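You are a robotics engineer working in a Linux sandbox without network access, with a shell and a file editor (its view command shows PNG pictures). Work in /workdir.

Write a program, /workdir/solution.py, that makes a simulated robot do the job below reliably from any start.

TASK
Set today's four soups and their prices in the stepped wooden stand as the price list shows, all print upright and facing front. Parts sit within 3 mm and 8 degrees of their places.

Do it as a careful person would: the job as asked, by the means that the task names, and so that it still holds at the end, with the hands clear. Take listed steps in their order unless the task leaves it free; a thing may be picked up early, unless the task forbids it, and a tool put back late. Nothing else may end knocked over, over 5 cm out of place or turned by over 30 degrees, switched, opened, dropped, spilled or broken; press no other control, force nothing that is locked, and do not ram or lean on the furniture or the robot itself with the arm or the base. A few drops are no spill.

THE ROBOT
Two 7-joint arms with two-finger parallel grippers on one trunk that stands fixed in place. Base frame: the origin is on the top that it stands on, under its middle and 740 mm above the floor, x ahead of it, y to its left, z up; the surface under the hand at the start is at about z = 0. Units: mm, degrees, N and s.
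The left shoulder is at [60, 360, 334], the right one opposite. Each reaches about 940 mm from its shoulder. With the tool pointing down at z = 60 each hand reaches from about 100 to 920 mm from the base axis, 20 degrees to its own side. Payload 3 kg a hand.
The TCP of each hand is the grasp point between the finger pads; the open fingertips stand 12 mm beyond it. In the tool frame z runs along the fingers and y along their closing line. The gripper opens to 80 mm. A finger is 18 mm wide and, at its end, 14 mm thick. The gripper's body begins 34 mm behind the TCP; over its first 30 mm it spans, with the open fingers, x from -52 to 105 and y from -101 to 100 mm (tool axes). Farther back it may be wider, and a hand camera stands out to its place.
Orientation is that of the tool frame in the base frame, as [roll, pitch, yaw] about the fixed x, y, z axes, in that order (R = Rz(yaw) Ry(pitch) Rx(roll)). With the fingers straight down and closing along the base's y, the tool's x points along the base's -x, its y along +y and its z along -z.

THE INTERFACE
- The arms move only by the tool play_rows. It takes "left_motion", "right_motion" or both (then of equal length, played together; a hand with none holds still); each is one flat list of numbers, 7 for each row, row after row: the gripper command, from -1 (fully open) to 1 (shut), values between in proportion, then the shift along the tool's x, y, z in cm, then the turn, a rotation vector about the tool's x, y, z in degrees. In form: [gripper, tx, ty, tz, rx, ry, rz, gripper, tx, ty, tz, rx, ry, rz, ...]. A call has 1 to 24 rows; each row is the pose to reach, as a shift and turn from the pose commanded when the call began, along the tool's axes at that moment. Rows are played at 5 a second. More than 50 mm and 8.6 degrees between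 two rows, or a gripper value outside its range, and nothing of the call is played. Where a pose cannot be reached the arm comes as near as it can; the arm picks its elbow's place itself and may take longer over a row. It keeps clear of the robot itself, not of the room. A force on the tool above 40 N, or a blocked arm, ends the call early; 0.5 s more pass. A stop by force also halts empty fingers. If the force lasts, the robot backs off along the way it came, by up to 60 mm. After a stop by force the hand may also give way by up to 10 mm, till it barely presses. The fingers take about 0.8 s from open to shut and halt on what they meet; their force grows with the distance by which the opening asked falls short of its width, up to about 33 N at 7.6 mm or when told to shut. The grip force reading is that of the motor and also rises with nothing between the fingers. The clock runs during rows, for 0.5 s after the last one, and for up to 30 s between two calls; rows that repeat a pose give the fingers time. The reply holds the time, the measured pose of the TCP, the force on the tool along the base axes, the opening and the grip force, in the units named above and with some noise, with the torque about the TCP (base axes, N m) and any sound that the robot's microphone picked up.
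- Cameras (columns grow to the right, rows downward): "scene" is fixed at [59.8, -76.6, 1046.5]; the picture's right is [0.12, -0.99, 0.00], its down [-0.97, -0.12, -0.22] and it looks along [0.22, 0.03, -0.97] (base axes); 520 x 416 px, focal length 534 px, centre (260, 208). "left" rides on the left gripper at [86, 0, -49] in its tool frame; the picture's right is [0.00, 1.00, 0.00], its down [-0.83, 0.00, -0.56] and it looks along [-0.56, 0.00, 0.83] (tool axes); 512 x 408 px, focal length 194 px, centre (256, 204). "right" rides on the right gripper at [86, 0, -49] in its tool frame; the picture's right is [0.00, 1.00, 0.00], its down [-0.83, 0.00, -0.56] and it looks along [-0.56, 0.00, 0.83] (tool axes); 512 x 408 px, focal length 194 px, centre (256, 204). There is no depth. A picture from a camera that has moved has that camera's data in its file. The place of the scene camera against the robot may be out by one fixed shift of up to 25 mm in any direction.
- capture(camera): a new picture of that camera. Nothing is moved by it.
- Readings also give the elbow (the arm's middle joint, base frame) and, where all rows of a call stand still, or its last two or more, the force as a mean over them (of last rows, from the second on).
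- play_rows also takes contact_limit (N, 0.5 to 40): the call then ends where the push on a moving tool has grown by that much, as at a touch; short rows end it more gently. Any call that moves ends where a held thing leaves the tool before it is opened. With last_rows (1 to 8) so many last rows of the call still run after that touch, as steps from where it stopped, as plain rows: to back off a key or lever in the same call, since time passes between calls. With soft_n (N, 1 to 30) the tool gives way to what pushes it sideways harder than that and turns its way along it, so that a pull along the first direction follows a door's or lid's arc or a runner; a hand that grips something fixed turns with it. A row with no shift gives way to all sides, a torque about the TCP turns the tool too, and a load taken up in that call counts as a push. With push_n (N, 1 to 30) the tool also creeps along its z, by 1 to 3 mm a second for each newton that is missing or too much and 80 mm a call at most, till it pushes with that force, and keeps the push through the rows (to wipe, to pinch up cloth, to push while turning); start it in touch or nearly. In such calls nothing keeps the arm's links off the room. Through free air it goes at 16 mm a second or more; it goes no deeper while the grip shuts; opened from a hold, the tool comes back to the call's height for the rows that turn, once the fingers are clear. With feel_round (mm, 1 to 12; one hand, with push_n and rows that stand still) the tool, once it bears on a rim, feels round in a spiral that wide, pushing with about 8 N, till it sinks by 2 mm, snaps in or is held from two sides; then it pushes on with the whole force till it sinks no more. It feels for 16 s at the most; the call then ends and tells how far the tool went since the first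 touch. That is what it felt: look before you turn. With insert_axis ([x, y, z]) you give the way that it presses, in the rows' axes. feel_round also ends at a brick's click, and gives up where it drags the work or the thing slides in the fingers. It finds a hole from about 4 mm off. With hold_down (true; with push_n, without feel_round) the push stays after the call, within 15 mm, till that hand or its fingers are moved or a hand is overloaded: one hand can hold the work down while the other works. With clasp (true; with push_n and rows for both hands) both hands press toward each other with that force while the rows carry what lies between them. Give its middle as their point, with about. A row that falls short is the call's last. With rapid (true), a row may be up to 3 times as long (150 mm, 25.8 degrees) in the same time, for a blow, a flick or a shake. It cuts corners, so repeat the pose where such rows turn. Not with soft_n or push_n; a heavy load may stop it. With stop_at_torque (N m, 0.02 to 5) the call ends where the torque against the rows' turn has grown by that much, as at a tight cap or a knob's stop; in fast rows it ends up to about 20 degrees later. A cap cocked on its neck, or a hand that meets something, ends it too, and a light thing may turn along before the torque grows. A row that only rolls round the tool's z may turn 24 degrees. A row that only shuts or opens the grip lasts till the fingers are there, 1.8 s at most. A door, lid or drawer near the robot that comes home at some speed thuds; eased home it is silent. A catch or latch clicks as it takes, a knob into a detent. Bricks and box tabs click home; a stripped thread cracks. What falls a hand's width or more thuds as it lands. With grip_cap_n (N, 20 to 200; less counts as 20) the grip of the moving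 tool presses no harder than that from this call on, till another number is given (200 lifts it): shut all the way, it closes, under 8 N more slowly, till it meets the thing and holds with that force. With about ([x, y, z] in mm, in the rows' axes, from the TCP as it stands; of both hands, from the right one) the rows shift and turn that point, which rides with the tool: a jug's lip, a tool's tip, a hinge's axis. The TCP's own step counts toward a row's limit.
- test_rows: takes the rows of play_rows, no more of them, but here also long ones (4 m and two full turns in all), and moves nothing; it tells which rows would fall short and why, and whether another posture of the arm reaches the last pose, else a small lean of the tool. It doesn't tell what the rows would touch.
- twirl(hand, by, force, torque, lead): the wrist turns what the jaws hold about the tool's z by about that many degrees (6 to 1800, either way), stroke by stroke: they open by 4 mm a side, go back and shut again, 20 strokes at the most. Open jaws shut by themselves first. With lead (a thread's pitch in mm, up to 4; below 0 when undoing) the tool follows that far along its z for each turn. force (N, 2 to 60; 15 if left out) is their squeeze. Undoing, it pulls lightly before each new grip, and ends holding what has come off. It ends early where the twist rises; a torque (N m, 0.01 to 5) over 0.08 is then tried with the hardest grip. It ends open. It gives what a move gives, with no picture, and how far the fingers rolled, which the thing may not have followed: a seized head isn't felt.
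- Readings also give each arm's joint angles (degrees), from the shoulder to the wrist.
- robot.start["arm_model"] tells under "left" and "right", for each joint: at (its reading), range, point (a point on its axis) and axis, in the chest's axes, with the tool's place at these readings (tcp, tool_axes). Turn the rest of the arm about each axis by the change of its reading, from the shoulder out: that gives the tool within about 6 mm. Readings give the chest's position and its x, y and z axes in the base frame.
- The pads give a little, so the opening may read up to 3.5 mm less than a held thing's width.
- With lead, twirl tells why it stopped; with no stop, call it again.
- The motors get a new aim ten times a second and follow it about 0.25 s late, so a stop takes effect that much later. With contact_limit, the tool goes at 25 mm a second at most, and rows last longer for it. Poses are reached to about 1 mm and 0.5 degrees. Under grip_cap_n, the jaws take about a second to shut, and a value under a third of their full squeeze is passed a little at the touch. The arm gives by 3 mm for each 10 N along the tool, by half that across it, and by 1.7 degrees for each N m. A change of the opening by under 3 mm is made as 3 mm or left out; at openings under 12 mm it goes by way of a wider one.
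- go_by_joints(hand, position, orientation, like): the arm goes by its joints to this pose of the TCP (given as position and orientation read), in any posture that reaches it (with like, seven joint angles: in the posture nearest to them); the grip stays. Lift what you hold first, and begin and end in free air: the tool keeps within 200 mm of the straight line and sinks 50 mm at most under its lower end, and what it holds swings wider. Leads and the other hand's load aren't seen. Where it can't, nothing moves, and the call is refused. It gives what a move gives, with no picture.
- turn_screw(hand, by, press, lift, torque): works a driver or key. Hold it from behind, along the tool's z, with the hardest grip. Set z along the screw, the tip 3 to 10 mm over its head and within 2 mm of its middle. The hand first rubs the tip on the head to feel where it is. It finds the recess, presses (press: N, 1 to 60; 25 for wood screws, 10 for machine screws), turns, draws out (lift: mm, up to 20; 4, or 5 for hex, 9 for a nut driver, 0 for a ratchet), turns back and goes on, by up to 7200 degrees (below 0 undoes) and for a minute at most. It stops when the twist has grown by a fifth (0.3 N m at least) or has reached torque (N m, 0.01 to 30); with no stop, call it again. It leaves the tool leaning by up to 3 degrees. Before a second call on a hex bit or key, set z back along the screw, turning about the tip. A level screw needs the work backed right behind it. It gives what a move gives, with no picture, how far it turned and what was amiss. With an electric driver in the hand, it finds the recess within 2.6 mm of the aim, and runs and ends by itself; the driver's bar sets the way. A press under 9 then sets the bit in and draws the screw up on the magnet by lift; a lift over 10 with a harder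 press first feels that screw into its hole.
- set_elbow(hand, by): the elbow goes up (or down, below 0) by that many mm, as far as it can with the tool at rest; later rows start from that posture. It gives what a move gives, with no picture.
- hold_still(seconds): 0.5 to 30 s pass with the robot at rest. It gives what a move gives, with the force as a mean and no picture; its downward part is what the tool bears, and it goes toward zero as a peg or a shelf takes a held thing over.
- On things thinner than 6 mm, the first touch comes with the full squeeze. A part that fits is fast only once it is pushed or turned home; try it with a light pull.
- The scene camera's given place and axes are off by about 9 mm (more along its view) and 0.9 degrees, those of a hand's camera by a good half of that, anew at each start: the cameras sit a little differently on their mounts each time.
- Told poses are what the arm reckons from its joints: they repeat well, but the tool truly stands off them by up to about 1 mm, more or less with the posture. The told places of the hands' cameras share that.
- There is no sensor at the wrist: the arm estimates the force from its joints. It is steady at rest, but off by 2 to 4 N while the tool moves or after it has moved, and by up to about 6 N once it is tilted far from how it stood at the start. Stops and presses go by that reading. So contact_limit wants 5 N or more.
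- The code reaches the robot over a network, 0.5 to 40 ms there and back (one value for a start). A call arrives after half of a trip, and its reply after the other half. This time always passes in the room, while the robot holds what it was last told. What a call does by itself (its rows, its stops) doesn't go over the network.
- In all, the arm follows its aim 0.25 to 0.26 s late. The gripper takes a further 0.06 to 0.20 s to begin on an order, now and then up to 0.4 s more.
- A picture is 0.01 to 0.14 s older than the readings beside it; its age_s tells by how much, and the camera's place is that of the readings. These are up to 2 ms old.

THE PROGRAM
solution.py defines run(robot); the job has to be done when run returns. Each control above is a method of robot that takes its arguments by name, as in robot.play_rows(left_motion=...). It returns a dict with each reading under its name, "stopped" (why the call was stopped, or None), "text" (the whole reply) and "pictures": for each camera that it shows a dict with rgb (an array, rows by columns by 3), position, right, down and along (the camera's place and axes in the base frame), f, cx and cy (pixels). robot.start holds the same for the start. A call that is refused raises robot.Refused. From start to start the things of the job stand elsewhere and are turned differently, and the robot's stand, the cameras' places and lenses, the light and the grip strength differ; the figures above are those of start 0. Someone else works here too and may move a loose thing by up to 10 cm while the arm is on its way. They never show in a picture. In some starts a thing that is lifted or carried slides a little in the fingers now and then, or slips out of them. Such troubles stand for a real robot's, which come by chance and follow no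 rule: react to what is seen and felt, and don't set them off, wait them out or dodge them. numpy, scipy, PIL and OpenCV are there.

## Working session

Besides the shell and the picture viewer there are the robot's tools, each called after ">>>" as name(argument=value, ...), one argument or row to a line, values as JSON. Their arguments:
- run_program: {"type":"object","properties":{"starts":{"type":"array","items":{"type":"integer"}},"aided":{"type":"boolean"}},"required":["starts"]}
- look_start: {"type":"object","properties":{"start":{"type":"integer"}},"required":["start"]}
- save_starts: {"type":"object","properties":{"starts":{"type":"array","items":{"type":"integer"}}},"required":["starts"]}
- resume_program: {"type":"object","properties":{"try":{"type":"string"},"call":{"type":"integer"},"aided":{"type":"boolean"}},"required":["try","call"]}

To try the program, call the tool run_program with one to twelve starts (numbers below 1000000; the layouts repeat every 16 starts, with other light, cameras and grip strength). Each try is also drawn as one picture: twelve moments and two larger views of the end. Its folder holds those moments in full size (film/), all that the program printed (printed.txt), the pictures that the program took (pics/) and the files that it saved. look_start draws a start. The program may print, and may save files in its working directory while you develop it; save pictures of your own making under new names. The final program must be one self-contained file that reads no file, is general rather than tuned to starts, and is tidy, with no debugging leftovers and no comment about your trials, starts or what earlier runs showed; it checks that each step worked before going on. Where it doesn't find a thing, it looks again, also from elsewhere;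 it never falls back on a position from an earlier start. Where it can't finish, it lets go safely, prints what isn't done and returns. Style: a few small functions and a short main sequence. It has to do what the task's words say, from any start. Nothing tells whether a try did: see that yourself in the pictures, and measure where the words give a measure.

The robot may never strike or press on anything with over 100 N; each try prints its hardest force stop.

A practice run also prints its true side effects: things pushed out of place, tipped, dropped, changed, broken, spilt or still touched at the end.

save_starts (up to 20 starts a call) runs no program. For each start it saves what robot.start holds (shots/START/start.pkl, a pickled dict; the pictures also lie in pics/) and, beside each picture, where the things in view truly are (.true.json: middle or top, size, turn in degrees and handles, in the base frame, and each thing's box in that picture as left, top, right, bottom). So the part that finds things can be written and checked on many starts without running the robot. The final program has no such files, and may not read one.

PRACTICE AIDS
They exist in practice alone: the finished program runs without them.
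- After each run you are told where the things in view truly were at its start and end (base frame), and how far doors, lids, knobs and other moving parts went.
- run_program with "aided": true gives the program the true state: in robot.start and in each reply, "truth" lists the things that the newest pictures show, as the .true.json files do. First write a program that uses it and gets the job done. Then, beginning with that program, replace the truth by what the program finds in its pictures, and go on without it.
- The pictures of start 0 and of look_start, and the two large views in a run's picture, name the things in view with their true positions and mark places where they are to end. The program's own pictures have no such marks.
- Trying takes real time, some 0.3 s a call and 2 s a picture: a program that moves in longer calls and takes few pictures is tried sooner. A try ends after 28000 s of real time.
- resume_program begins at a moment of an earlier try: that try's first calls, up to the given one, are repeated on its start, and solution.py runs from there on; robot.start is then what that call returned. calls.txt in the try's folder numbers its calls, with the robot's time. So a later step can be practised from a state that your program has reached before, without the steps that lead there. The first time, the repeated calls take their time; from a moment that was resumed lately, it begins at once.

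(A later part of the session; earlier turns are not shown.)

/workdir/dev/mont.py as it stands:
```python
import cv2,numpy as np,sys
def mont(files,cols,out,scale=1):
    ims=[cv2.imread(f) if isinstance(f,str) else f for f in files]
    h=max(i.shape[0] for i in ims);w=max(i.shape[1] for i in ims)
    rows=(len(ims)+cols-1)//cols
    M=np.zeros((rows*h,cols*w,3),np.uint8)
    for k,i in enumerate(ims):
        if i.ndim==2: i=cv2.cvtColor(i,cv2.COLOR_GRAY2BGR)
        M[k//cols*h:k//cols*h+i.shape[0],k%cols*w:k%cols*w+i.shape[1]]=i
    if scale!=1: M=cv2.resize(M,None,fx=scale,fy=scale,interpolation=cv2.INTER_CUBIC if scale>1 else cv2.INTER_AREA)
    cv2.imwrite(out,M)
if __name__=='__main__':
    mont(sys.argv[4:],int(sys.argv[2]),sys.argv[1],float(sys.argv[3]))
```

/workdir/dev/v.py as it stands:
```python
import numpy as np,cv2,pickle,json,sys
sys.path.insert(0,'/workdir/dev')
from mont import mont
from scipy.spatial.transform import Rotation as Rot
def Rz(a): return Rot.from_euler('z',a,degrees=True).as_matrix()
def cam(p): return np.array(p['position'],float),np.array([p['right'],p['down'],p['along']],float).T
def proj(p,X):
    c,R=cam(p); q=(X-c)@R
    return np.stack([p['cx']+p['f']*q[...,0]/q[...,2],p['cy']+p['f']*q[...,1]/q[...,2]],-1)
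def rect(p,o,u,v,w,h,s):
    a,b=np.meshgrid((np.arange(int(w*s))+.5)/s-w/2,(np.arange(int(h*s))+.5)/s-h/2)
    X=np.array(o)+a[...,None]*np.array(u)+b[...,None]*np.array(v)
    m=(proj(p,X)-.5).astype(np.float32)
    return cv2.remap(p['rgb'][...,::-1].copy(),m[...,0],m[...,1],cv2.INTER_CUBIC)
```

View /workdir/dev/a.png

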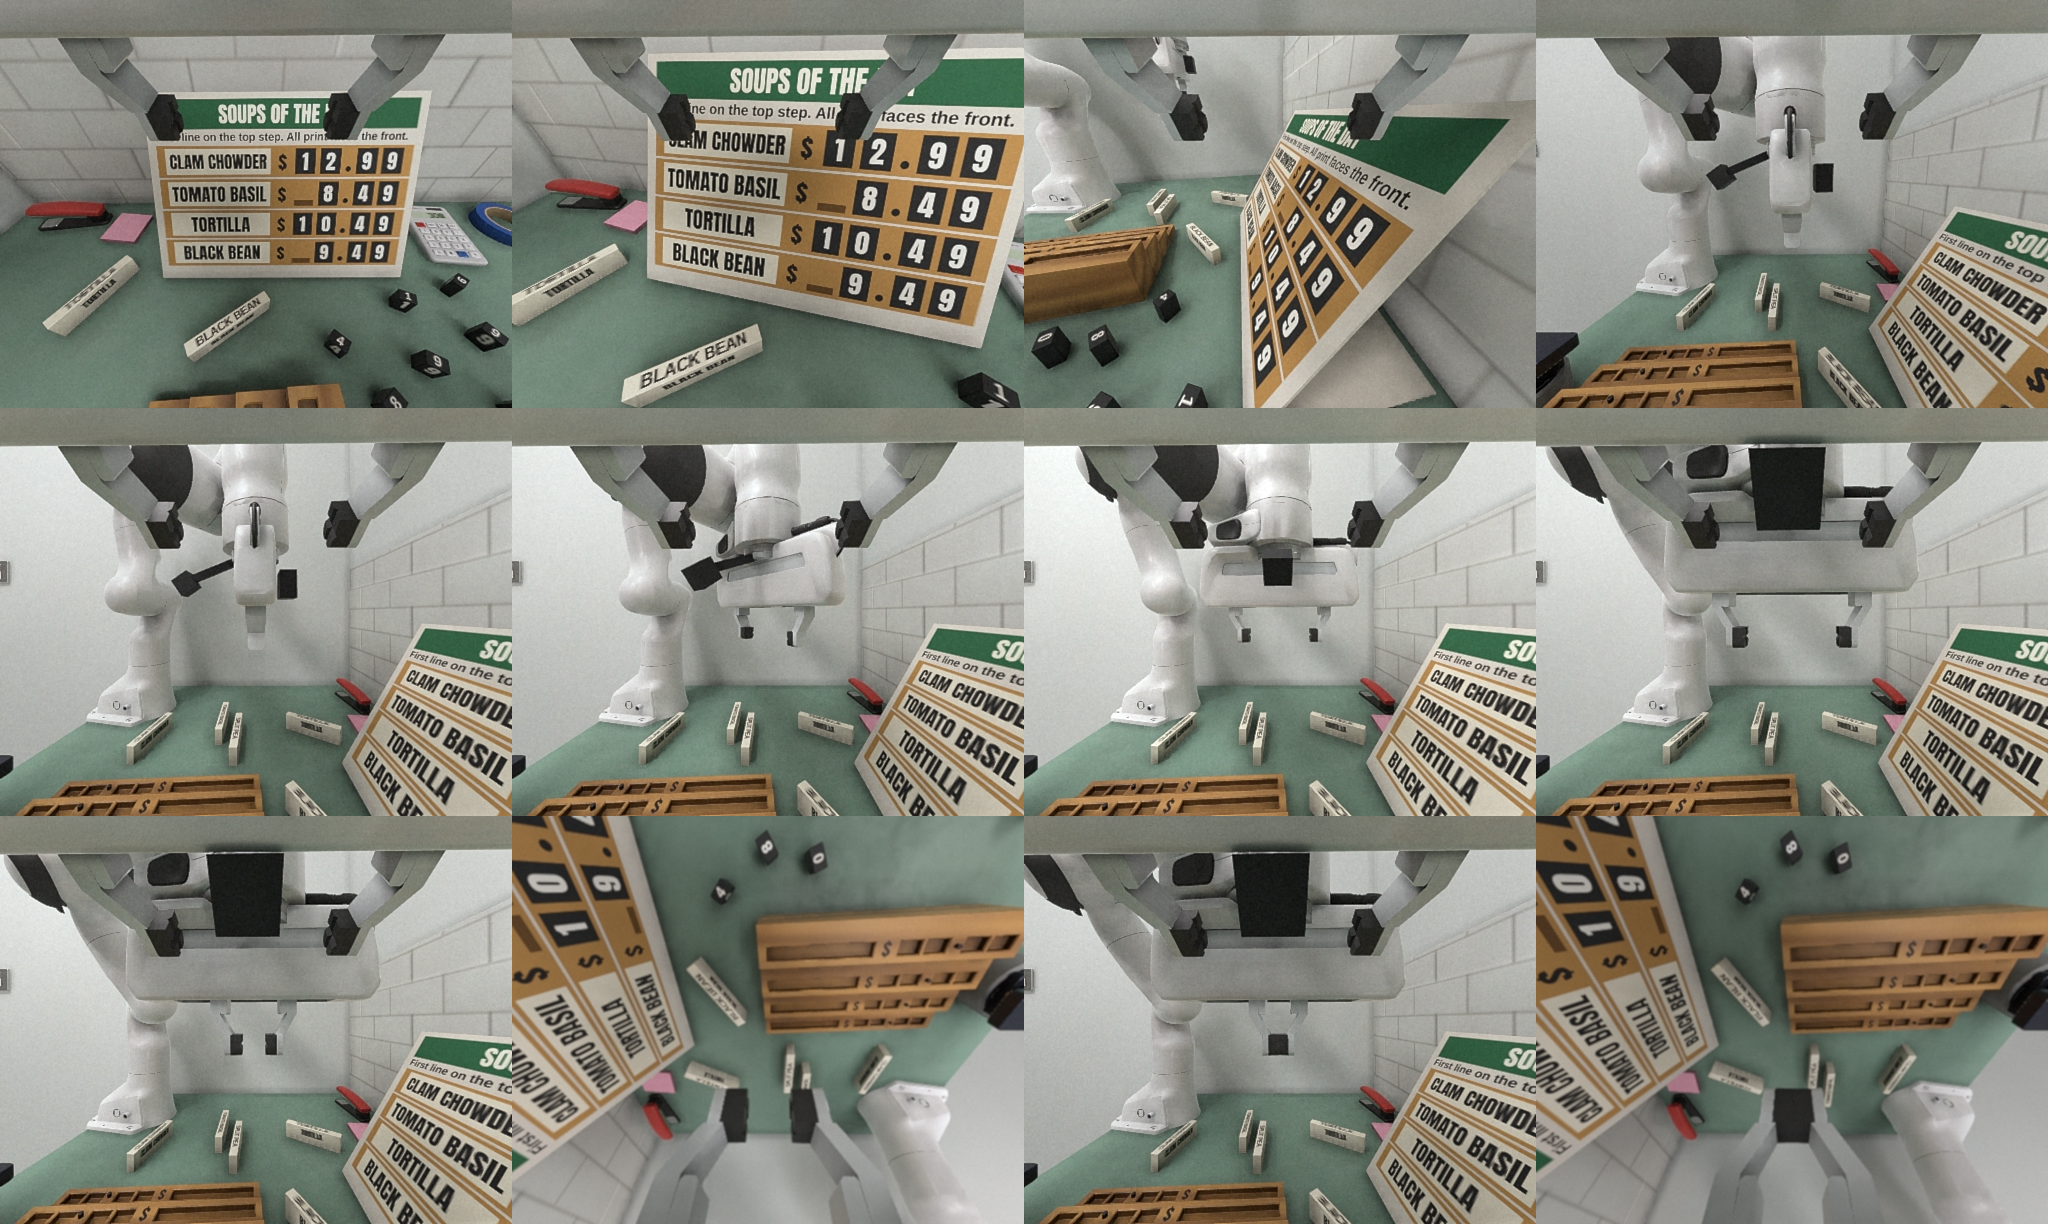

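```bash
cd /workdir; cat >> dev/v.py <<'E'
def rot(o): return Rot.from_euler('xyz',o,degrees=True).as_matrix()
def grid(im,w,h,s,cu=0,cv=0,step=10,lab=20):
    im=im.copy(); ov=im.copy()
    for a in range(int(np.ceil((cu-w/2)/step))*step,int(cu+w/2)+1,step):
        x=int(round((a-cu+w/2)*s)); cv2.line(ov,(x,0),(x,im.shape[0]),(0,0,255) if a%50==0 else (255,255,0),1)
        if a%lab==0: cv2.putText(im,str(a),(x+1,10),0,.35,(0,255,255),1);cv2.putText(ov,str(a),(x+1,10),0,.35,(0,255,255),1)
    for a in range(int(np.ceil((cv-h/2)/step))*step,int(cv+h/2)+1,step):
        y=int(round((a-cv+h/2)*s)); cv2.line(ov,(0,y),(im.shape[1],y),(0,0,255) if a%50==0 else (255,255,0),1)
        if a%lab==0: cv2.putText(im,str(a),(1,y-1),0,.35,(0,255,255),1);cv2.putText(ov,str(a),(1,y-1),0,.35,(0,255,255),1)
    return cv2.addWeighted(im,.7,ov,.3,0)
E
python3 - <<'E'
import sys; sys.path.insert(0,'dev')
from v import *
L=pickle.load(open('runs/004_start0/log.pkl','rb'))
o=[]
for i,u,off in [(4,0,0),(8,1,0),(6,1,0)]:
    p=L[i]; t=np.array(p['state']['left_position']); R=rot(p['state']['left_orientation'])
    o.append(grid(rect(p,t-70*R[:,2],R[:,u],R[:,2],260,200,3),260,200,3,0,-70))
p=L[8]; t=np.array(p['state']['left_position']); R=rot(p['state']['left_orientation'])
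o.append(grid(rect(p,t-15*R[:,2],R[:,1],R[:,2],78,60,10),78,60,10,0,-15,5,10))
mont(o,2,'dev/a.png')
E
```

```text
(no output)
```

View /workdir/dev/a.png

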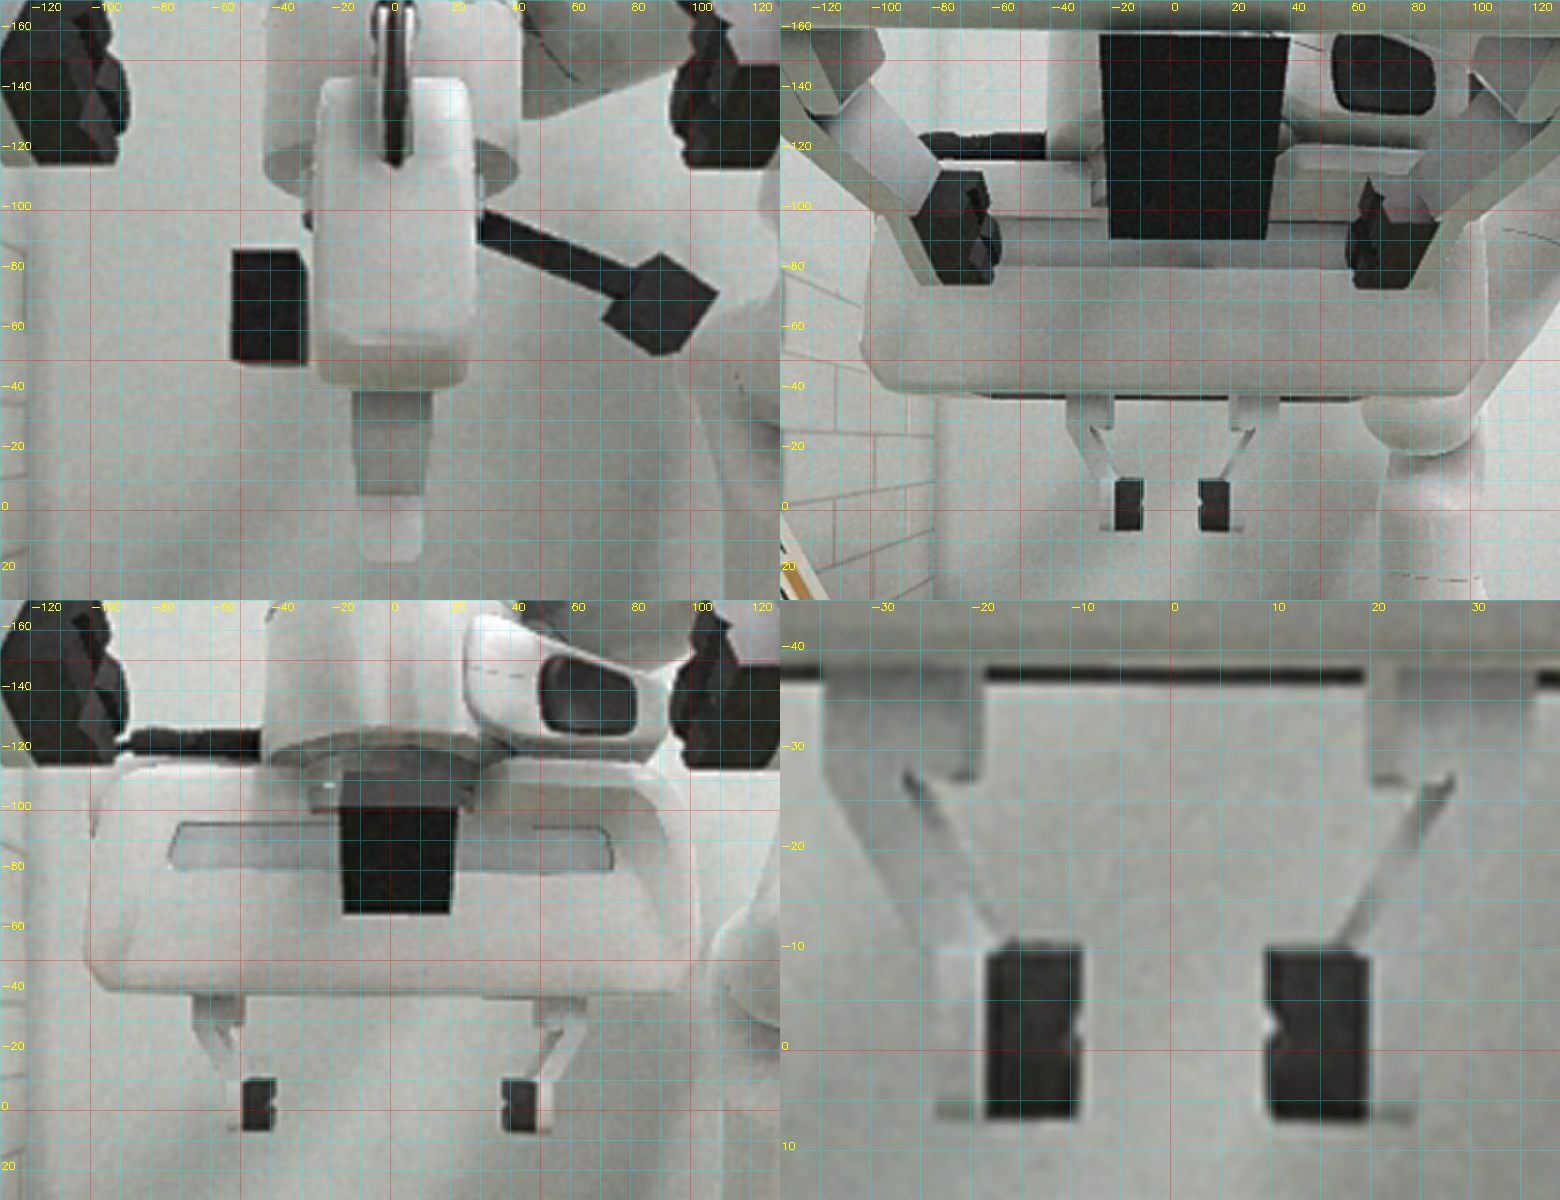

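```bash
cd /workdir; python3 - <<'E'
import sys; sys.path.insert(0,'dev')
from v import *
np.set_printoptions(suppress=True,precision=3,linewidth=150)
for s in (0,5):
  st=pickle.load(open(f'shots/{s}/start.pkl','rb'))
  for h in ('left','right'):
    m=st['arm_model'][h]; P=np.array(m['point']+[m['tcp']]); A=np.array(m['axis']+m['tool_axes'])
    for i in range(7):
        R=Rot.from_rotvec(A[i]/np.linalg.norm(A[i])*-m['at'][i],degrees=True).as_matrix()
        P[i+1:]=(P[i+1:]-P[i])@R.T+P[i]; A[i+1:]=A[i+1:]@R.T
    print(h); print(np.c_[P,A[:8]]); print(A[7:])
E
cat runs/004_start0/printed.txt | head -3 | cut -c1-300;  grep -o '"name": "[a-z ]*", "centre": [^}]*' shots/*/pics/*.true.json | grep -v "block\|name bar\|price stand" | head
```

```text
left
[[ 60.    360.      0.      0.      0.     -1.   ]
 [ 60.    360.      0.      0.      1.      0.   ]
 [ 59.998 359.951 316.029   0.      0.     -1.   ]
 [142.451 359.974 316.07    0.      1.     -0.   ]
 [ 59.987 360.021 700.04    0.     -0.     -1.   ]
 [ 59.987 360.021 700.04   -0.      1.     -0.   ]
 [-28.09  360.028 807.059   0.      0.     -1.   ]
 [-28.113 360.026 907.06    1.      0.      0.   ]]
[[ 1.  0.  0.]
 [-0.  1.  0.]
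 [-0. -0.  1.]]
right
[[  60.    -360.       0.       0.       0.       1.   ]
 [  60.    -360.       0.      -0.       1.       0.   ]
 [  59.964 -359.988  316.03     0.      -0.       1.   ]
 [ 142.561 -360.001  316.061   -0.       1.      -0.   ]
 [  60.079 -360.001  700.07    -0.       0.       1.   ]
 [  60.079 -360.001  700.07    -0.       1.      -0.   ]
 [ -27.903 -359.944  807.086   -0.       0.       1.   ]
 [ -27.885 -359.944  907.086    1.       0.       0.   ]]
[[ 1.  0.  0.]
 [-0.  1. -0.]
 [-0.  0.  1.]]
left
[[ 60.    360.      0.      0.      0.     -1.   ]
 [ 60.    360.      0.     -0.      1.      0.   ]
 [ 59.969 360.018 316.054  -0.     -0.     -1.   ]
 [142.452 360.029 316.062   0.      1.     -0.   ]
 [ 60.033 359.993 700.139  -0.     -0.     -1.   ]
 [ 60.033 359.993 700.139  -0.      1.     -0.   ]
 [-27.943 360.063 807.071  -0.     -0.     -1.   ]
 [-27.906 359.978 907.071   1.      0.     -0.   ]]
[[ 1.  0. -0.]
 [-0.  1. -0.]
 [ 0.  0.  1.]]
right
[[  60.    -360.       0.       0.       0.       1.   ]
 [  60.    -360.       0.       0.       1.       0.   ]
 [  60.02  -359.995  316.062    0.       0.       1.   ]
 [ 142.547 -359.972  316.003    0.       1.       0.   ]
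 [  60.1   -359.947  700.006    0.       0.       1.   ]
 [  60.1   -359.947  700.006    0.       1.       0.   ]
 [ -27.872 -359.994  806.934    0.      -0.       1.   ]
 [ -27.94  -359.986  906.934    1.      -0.      -0.   ]]
[[ 1. -0. -0.]
 [ 0.  1.  0.]
 [ 0. -0.  1.]]
go left [400 330 316] [399.5, 330.2, 315.9] [-0.6, -37.1, 5.5, 155.8, 3.6, 61.0, 1.9] None 2.4 1.23
time: 2.4
left_position: [399.5, 330.2, 315.9]
```

```bash
cd /workdir; python3 - <<'E'
import sys; sys.path.insert(0,'dev')
from v import *
o=[]
for s in (1,12):
    p=pickle.load(open(f'shots/{s}/start.pkl','rb'))['pictures']['scene']
    o.append(grid(rect(p,[-50,0,450],[1,0,0],[0,0,-1],600,1100,.8),600,1100,.8,-50,-450,50,100))
L=pickle.load(open('runs/003_start0/log.pkl','rb'))
P=[list(l['pictures'].values())[0] for l in L]
o.append(grid(rect(P[3],[50,0,0],[1,0,0],[0,-1,0],400,880,1),400,880,1,50,0,20,40))
p=pickle.load(open(f'shots/0/start.pkl','rb'))['pictures']['scene']
o.append(grid(rect(p,[0,0,0],[1,0,0],[0,-1,0],400,880,1),400,880,1,0,0,20,40))
mont(o,4,'dev/a.png')
E
```

```text
(no output)
```

View /workdir/dev/a.png

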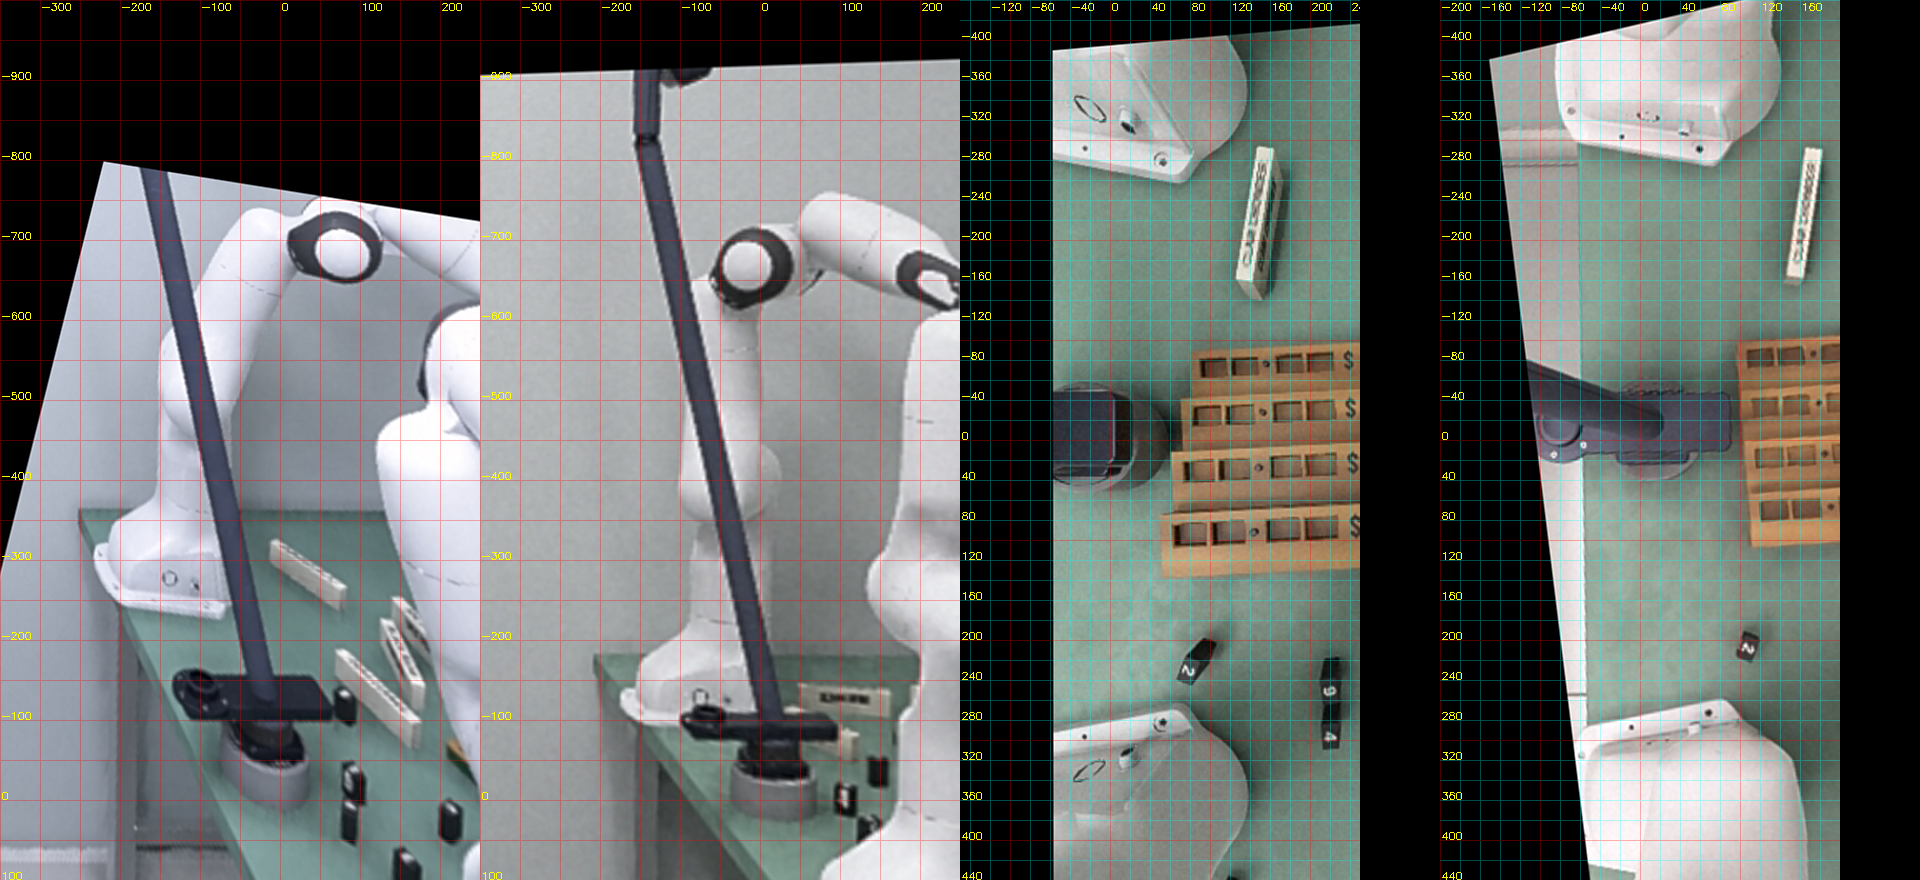

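```bash
cd /workdir; cat > dev/kin.py <<'E'
import numpy as np
from scipy.spatial.transform import Rotation

# ---------------------------------------------------------------- geometry

def turn(axis, degrees):
    """Rotation matrices about the coordinate axis 0, 1 or 2."""
    a = np.radians(np.asarray(degrees, float))
    i, j = (axis + 1) % 3, (axis + 2) % 3
    m = np.zeros(a.shape + (3, 3))
    m[..., axis, axis] = 1
    m[..., i, i] = m[..., j, j] = np.cos(a)
    m[..., j, i] = np.sin(a)
    m[..., i, j] = -np.sin(a)
    return m


def pose(position=(0, 0, 0), axes=np.eye(3)):
    t = np.eye(4)
    t[:3, :3], t[:3, 3] = axes, position
    return t


def apply(t, points):
    return np.asarray(points, float) @ t[:3, :3].T + t[:3, 3]

UPPER = np.array([82.5, 0, 316])
FORE = np.array([-82.5, 0, 384])
WRIST = np.array([-88.0, 0, 207])
SH={'left':np.array([60,360,334.]),'right':np.array([60,-360,334.])}
SG={'left':np.array([-1,1,-1,1,-1,1,-1]),'right':np.ones(7)}
def fk(h,q):
    q=np.array(q)*SG[h]
    R3=turn(2,q[0])@turn(1,q[1])@turn(2,q[2]); R4=R3@turn(1,q[3]); R6=R4@turn(2,q[4])@turn(1,q[5])
    return pose(SH[h]+R3@UPPER+R4@FORE+R6@WRIST,R6@turn(2,q[6]))
E
python3 - <<'E'
import sys; sys.path.insert(0,'dev')
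from v import *
from kin import *
np.set_printoptions(suppress=True,precision=2,linewidth=150)
L=pickle.load(open('runs/004_start0/log.pkl','rb'))
for p in L:
    h=p['name']
    if h=='scene': continue
    s=p['state']; t=np.array(s[h+'_position']); R=rot(s[h+'_orientation']); c,Rc=cam(p)
    T=fk(h,s[h+'_joint angles'])
    print(h,R.T@(c-t),Rot.from_matrix(R.T@Rc).as_euler('xyz',degrees=True),T[:3,3]-t,Rot.from_matrix(R.T@T[:3,:3]).as_rotvec(degrees=True),p['f'],p['age_s'])
for k in range(8):
  s=pickle.load(open(f'shots/{k}/start.pkl','rb'))
  for h in ('left','right'):
    p=s['pictures'][h]; t=np.array(s[h+'_position']); R=rot(s[h+'_orientation']); c,Rc=cam(p)
    print(k,h,R.T@(c-t),Rot.from_matrix(R.T@Rc).as_euler('xyz',degrees=True))
E
python3 dev/mont.py dev/a.png 4 1 shots/{1,2,3,4,5,6,7,9}/pics/000_{left,right}.png
```

```text
right [ 84.6   -0.59 -49.66] [-34.29   0.05  90.07] [0.31 0.04 0.11] [-0.05 -0.03  0.  ] 193.7 0.018
right [ 84.98  -0.61 -50.18] [-34.29  -0.06  90.13] [ 0.06 -0.06 -0.2 ] [ 0.04 -0.   -0.04] 193.7 0.021
right [ 84.78  -0.54 -50.32] [-34.23  -0.14  90.08] [ 0.01 -0.5   0.33] [ 0.05 -0.01  0.05] 193.7 0.022
right [ 84.74  -0.7  -49.58] [-34.24  -0.14  89.98] [ 0.67 -0.41 -0.12] [ 0.08 -0.01 -0.02] 193.7 0.031
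right [ 84.96  -0.38 -50.11] [-34.22  -0.05  89.96] [ 0.02 -0.21 -0.17] [-0.03  0.03  0.03] 193.7 0.035
right [ 84.96  -0.22 -50.02] [-34.25  -0.1   90.  ] [-0.07 -0.32 -0.54] [0.01 0.   0.14] 193.7 0.02
right [ 84.96  -0.22 -50.02] [-34.24  -0.1   90.  ] [ 0.43 -0.12  0.3 ] [ 0.06 -0.03  0.06] 193.7 0.039
right [ 84.96  -0.22 -50.02] [-34.24  -0.12  90.  ] [-0.07 -0.22  0.02] [ 0.07 -0.03  0.06] 193.7 0.026
right [ 84.88  -0.32 -50.08] [-34.25  -0.1   90.  ] [-0.07 -0.42 -0.54] [0.01 0.   0.14] 193.7 0.046
left [ 86.63   0.09 -49.  ] [-34.2   -0.11  90.1 ] [ 0.02 -0.02  0.03] [ 0.06  0.05 -0.  ] 193.7 0.038
right [ 84.88  -0.22 -50.08] [-34.25  -0.1   90.  ] [-0.07 -0.42 -0.54] [0.01 0.   0.14] 193.7 0.022
left [ 86.73   0.   -48.9 ] [-34.2   -0.02  90.1 ] [-0.53 -0.32 -0.24] [-0.1   0.03  0.1 ] 193.7 0.014
right [ 85.05  -0.35 -50.11] [-34.25  -0.12  90.02] [-0.2  -0.1  -0.58] [0.02 0.04 0.08] 193.7 0.036
0 left [ 86.89  -0.45 -48.75] [-34.31   0.02  90.09]
0 right [ 84.7  -0.5 -50. ] [-34.29   0.03  90.09]
1 left [ 87.    0.1 -48.8] [-34.25  -0.1   90.03]
1 right [ 84.8  -0.4 -50.3] [-34.23  -0.08  89.96]
2 left [ 87.     0.15 -48.9 ] [-34.14  -0.13  89.88]
2 right [ 85.    -0.55 -50.3 ] [-34.08  -0.1   89.89]
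3 left [ 87.1   -0.35 -48.8 ] [-34.26  -0.04  90.03]
3 right [ 84.8  -0.4 -49.9] [-34.18  -0.02  89.98]
4 left [ 86.9  -0.2 -48.7] [-34.22  -0.06  89.9 ]
4 right [ 85.    -0.35 -49.9 ] [-34.19  -0.04  90.  ]
5 left [ 86.9  -0.1 -49.3] [-34.29  -0.01  89.98]
5 right [ 84.5   -0.35 -49.9 ] [-34.28  -0.01  90.03]
6 left [ 86.9   0.1 -48.7] [-34.23  -0.08  89.92]
6 right [ 84.8  -0.7 -50. ] [-34.24  -0.08  89.95]
7 left [ 87.1    0.05 -48.7 ] [-34.13   0.05  90.08]
7 right [ 84.9  -0.3 -50. ] [-34.14   0.02  89.99]
```

View /workdir/dev/a.png

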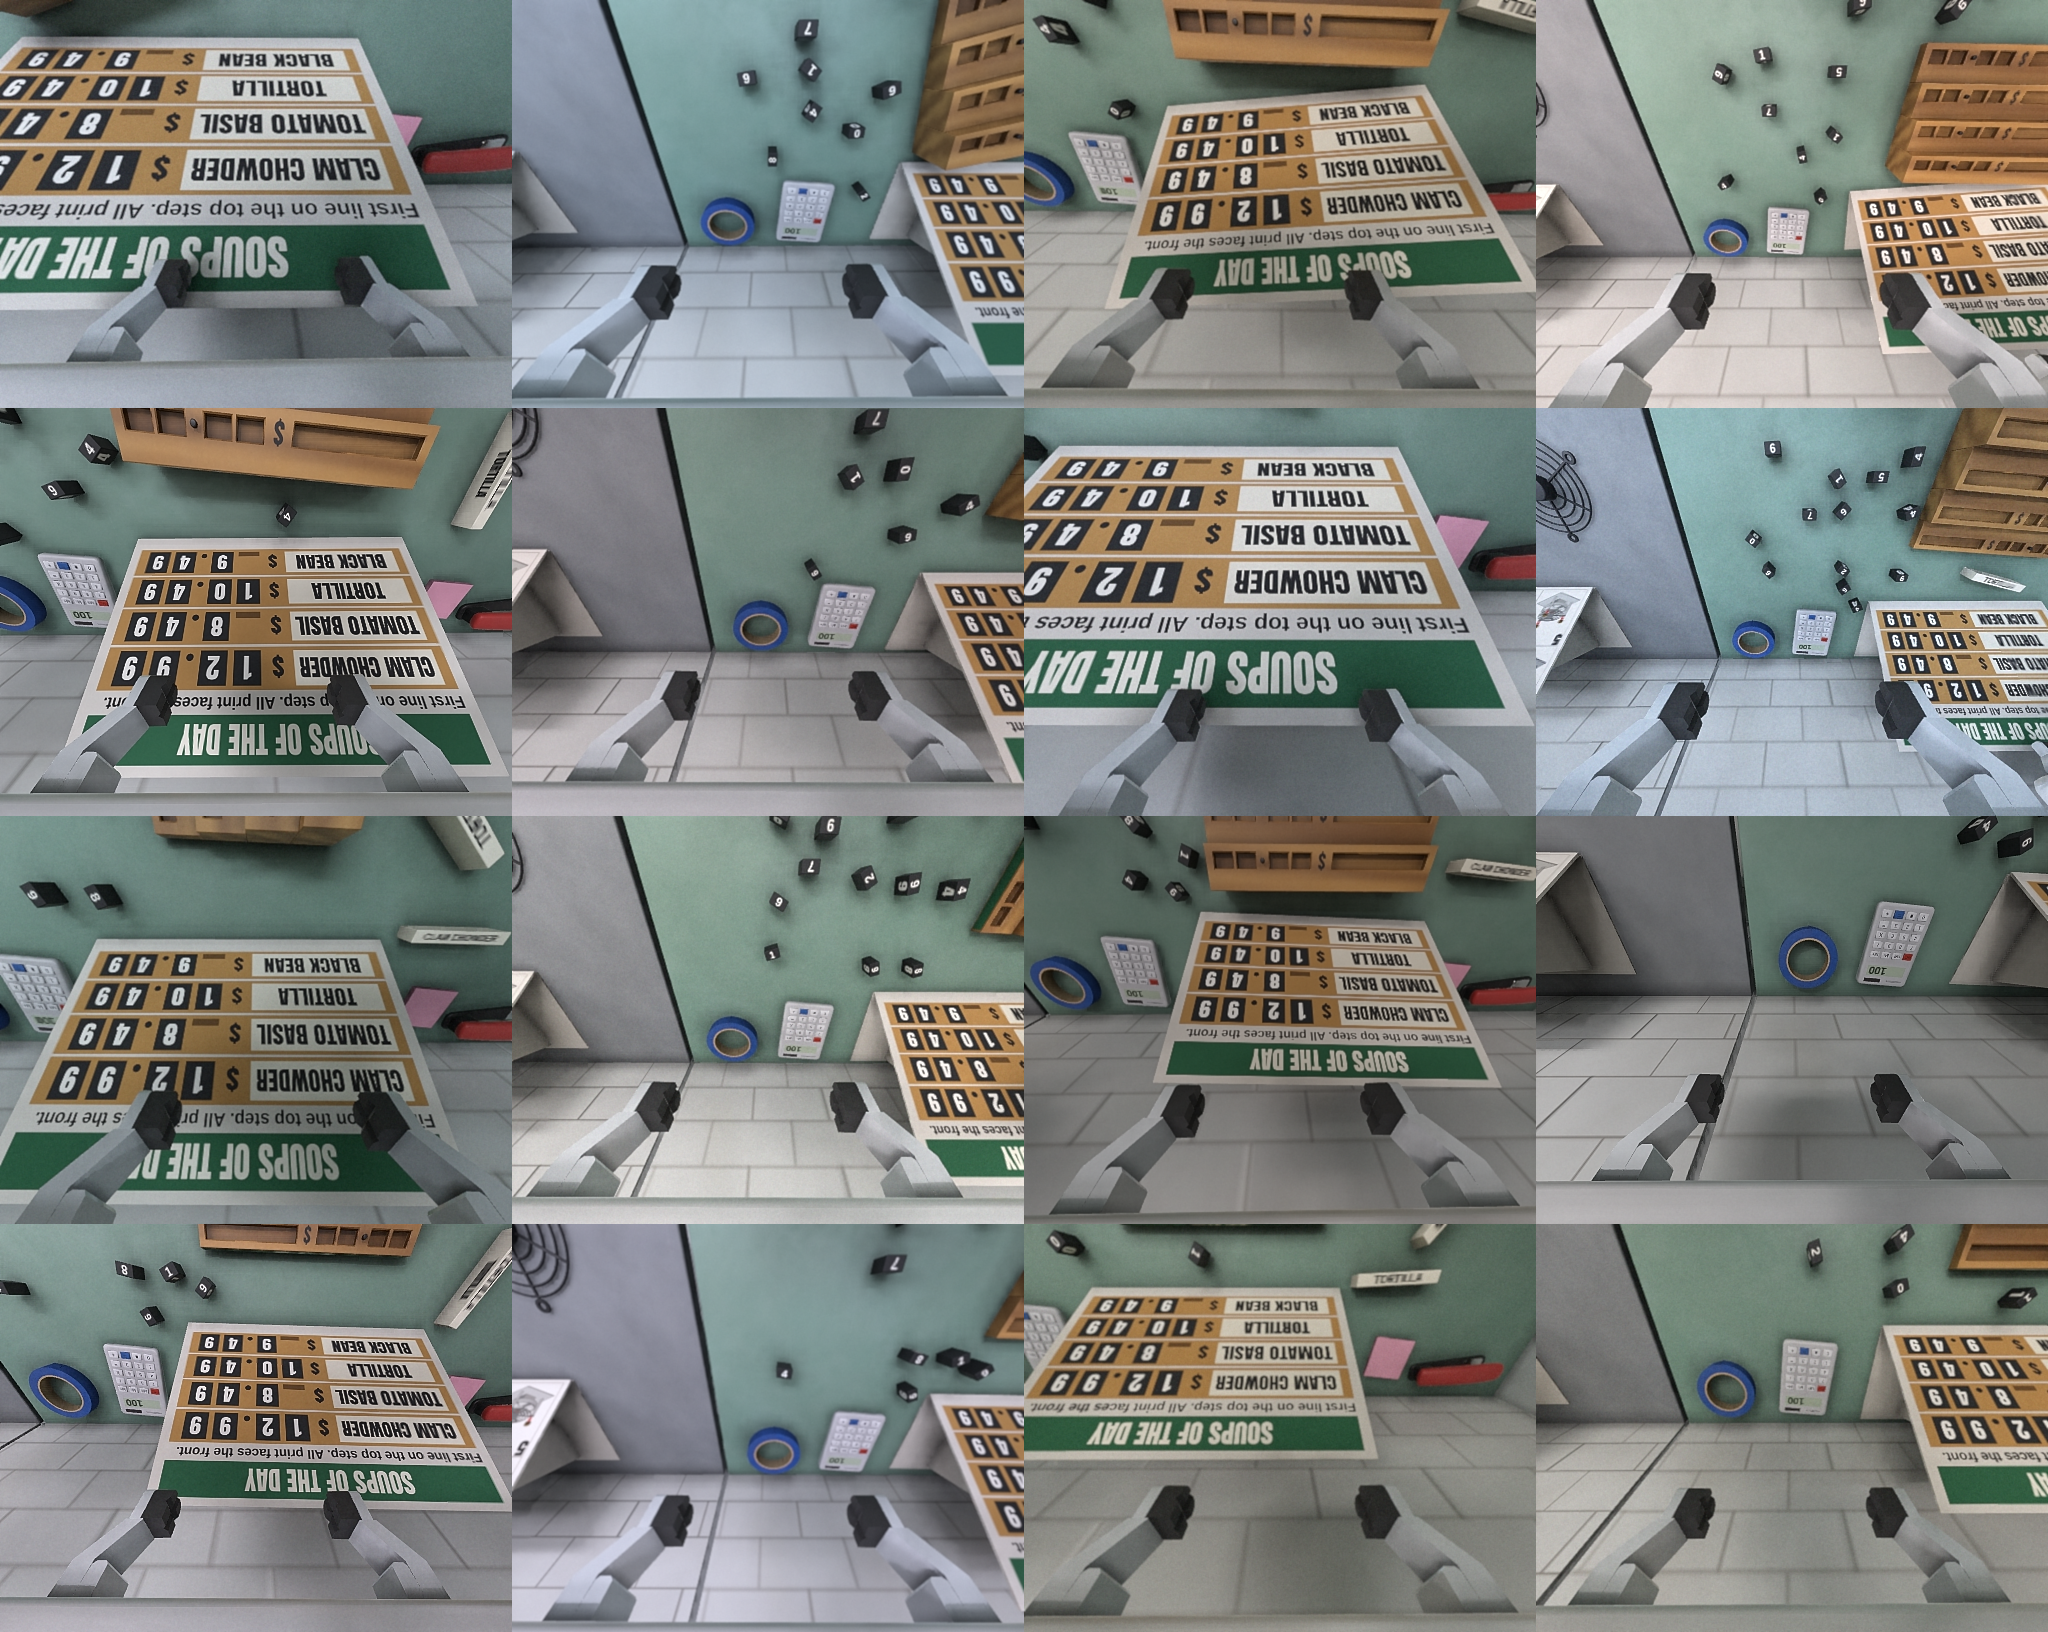

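```bash
cd /workdir; python3 - <<'E'
import sys; sys.path.insert(0,'dev')
from v import *
o=[]
for s,z in ((1,-740),(12,-740),(2,-740),(7,-740),(1,0),(12,0),(2,0),(7,0)):
    p=pickle.load(open(f'shots/{s}/start.pkl','rb'))['pictures']['scene']
    o.append(grid(rect(p,[200,200,z],[0,-1,0],[-1,0,0],2400,2000,.21),2400,2000,.21,-200,-200,100,200))
mont(o,4,'dev/a.png')
E
```

```text
(no output)
```

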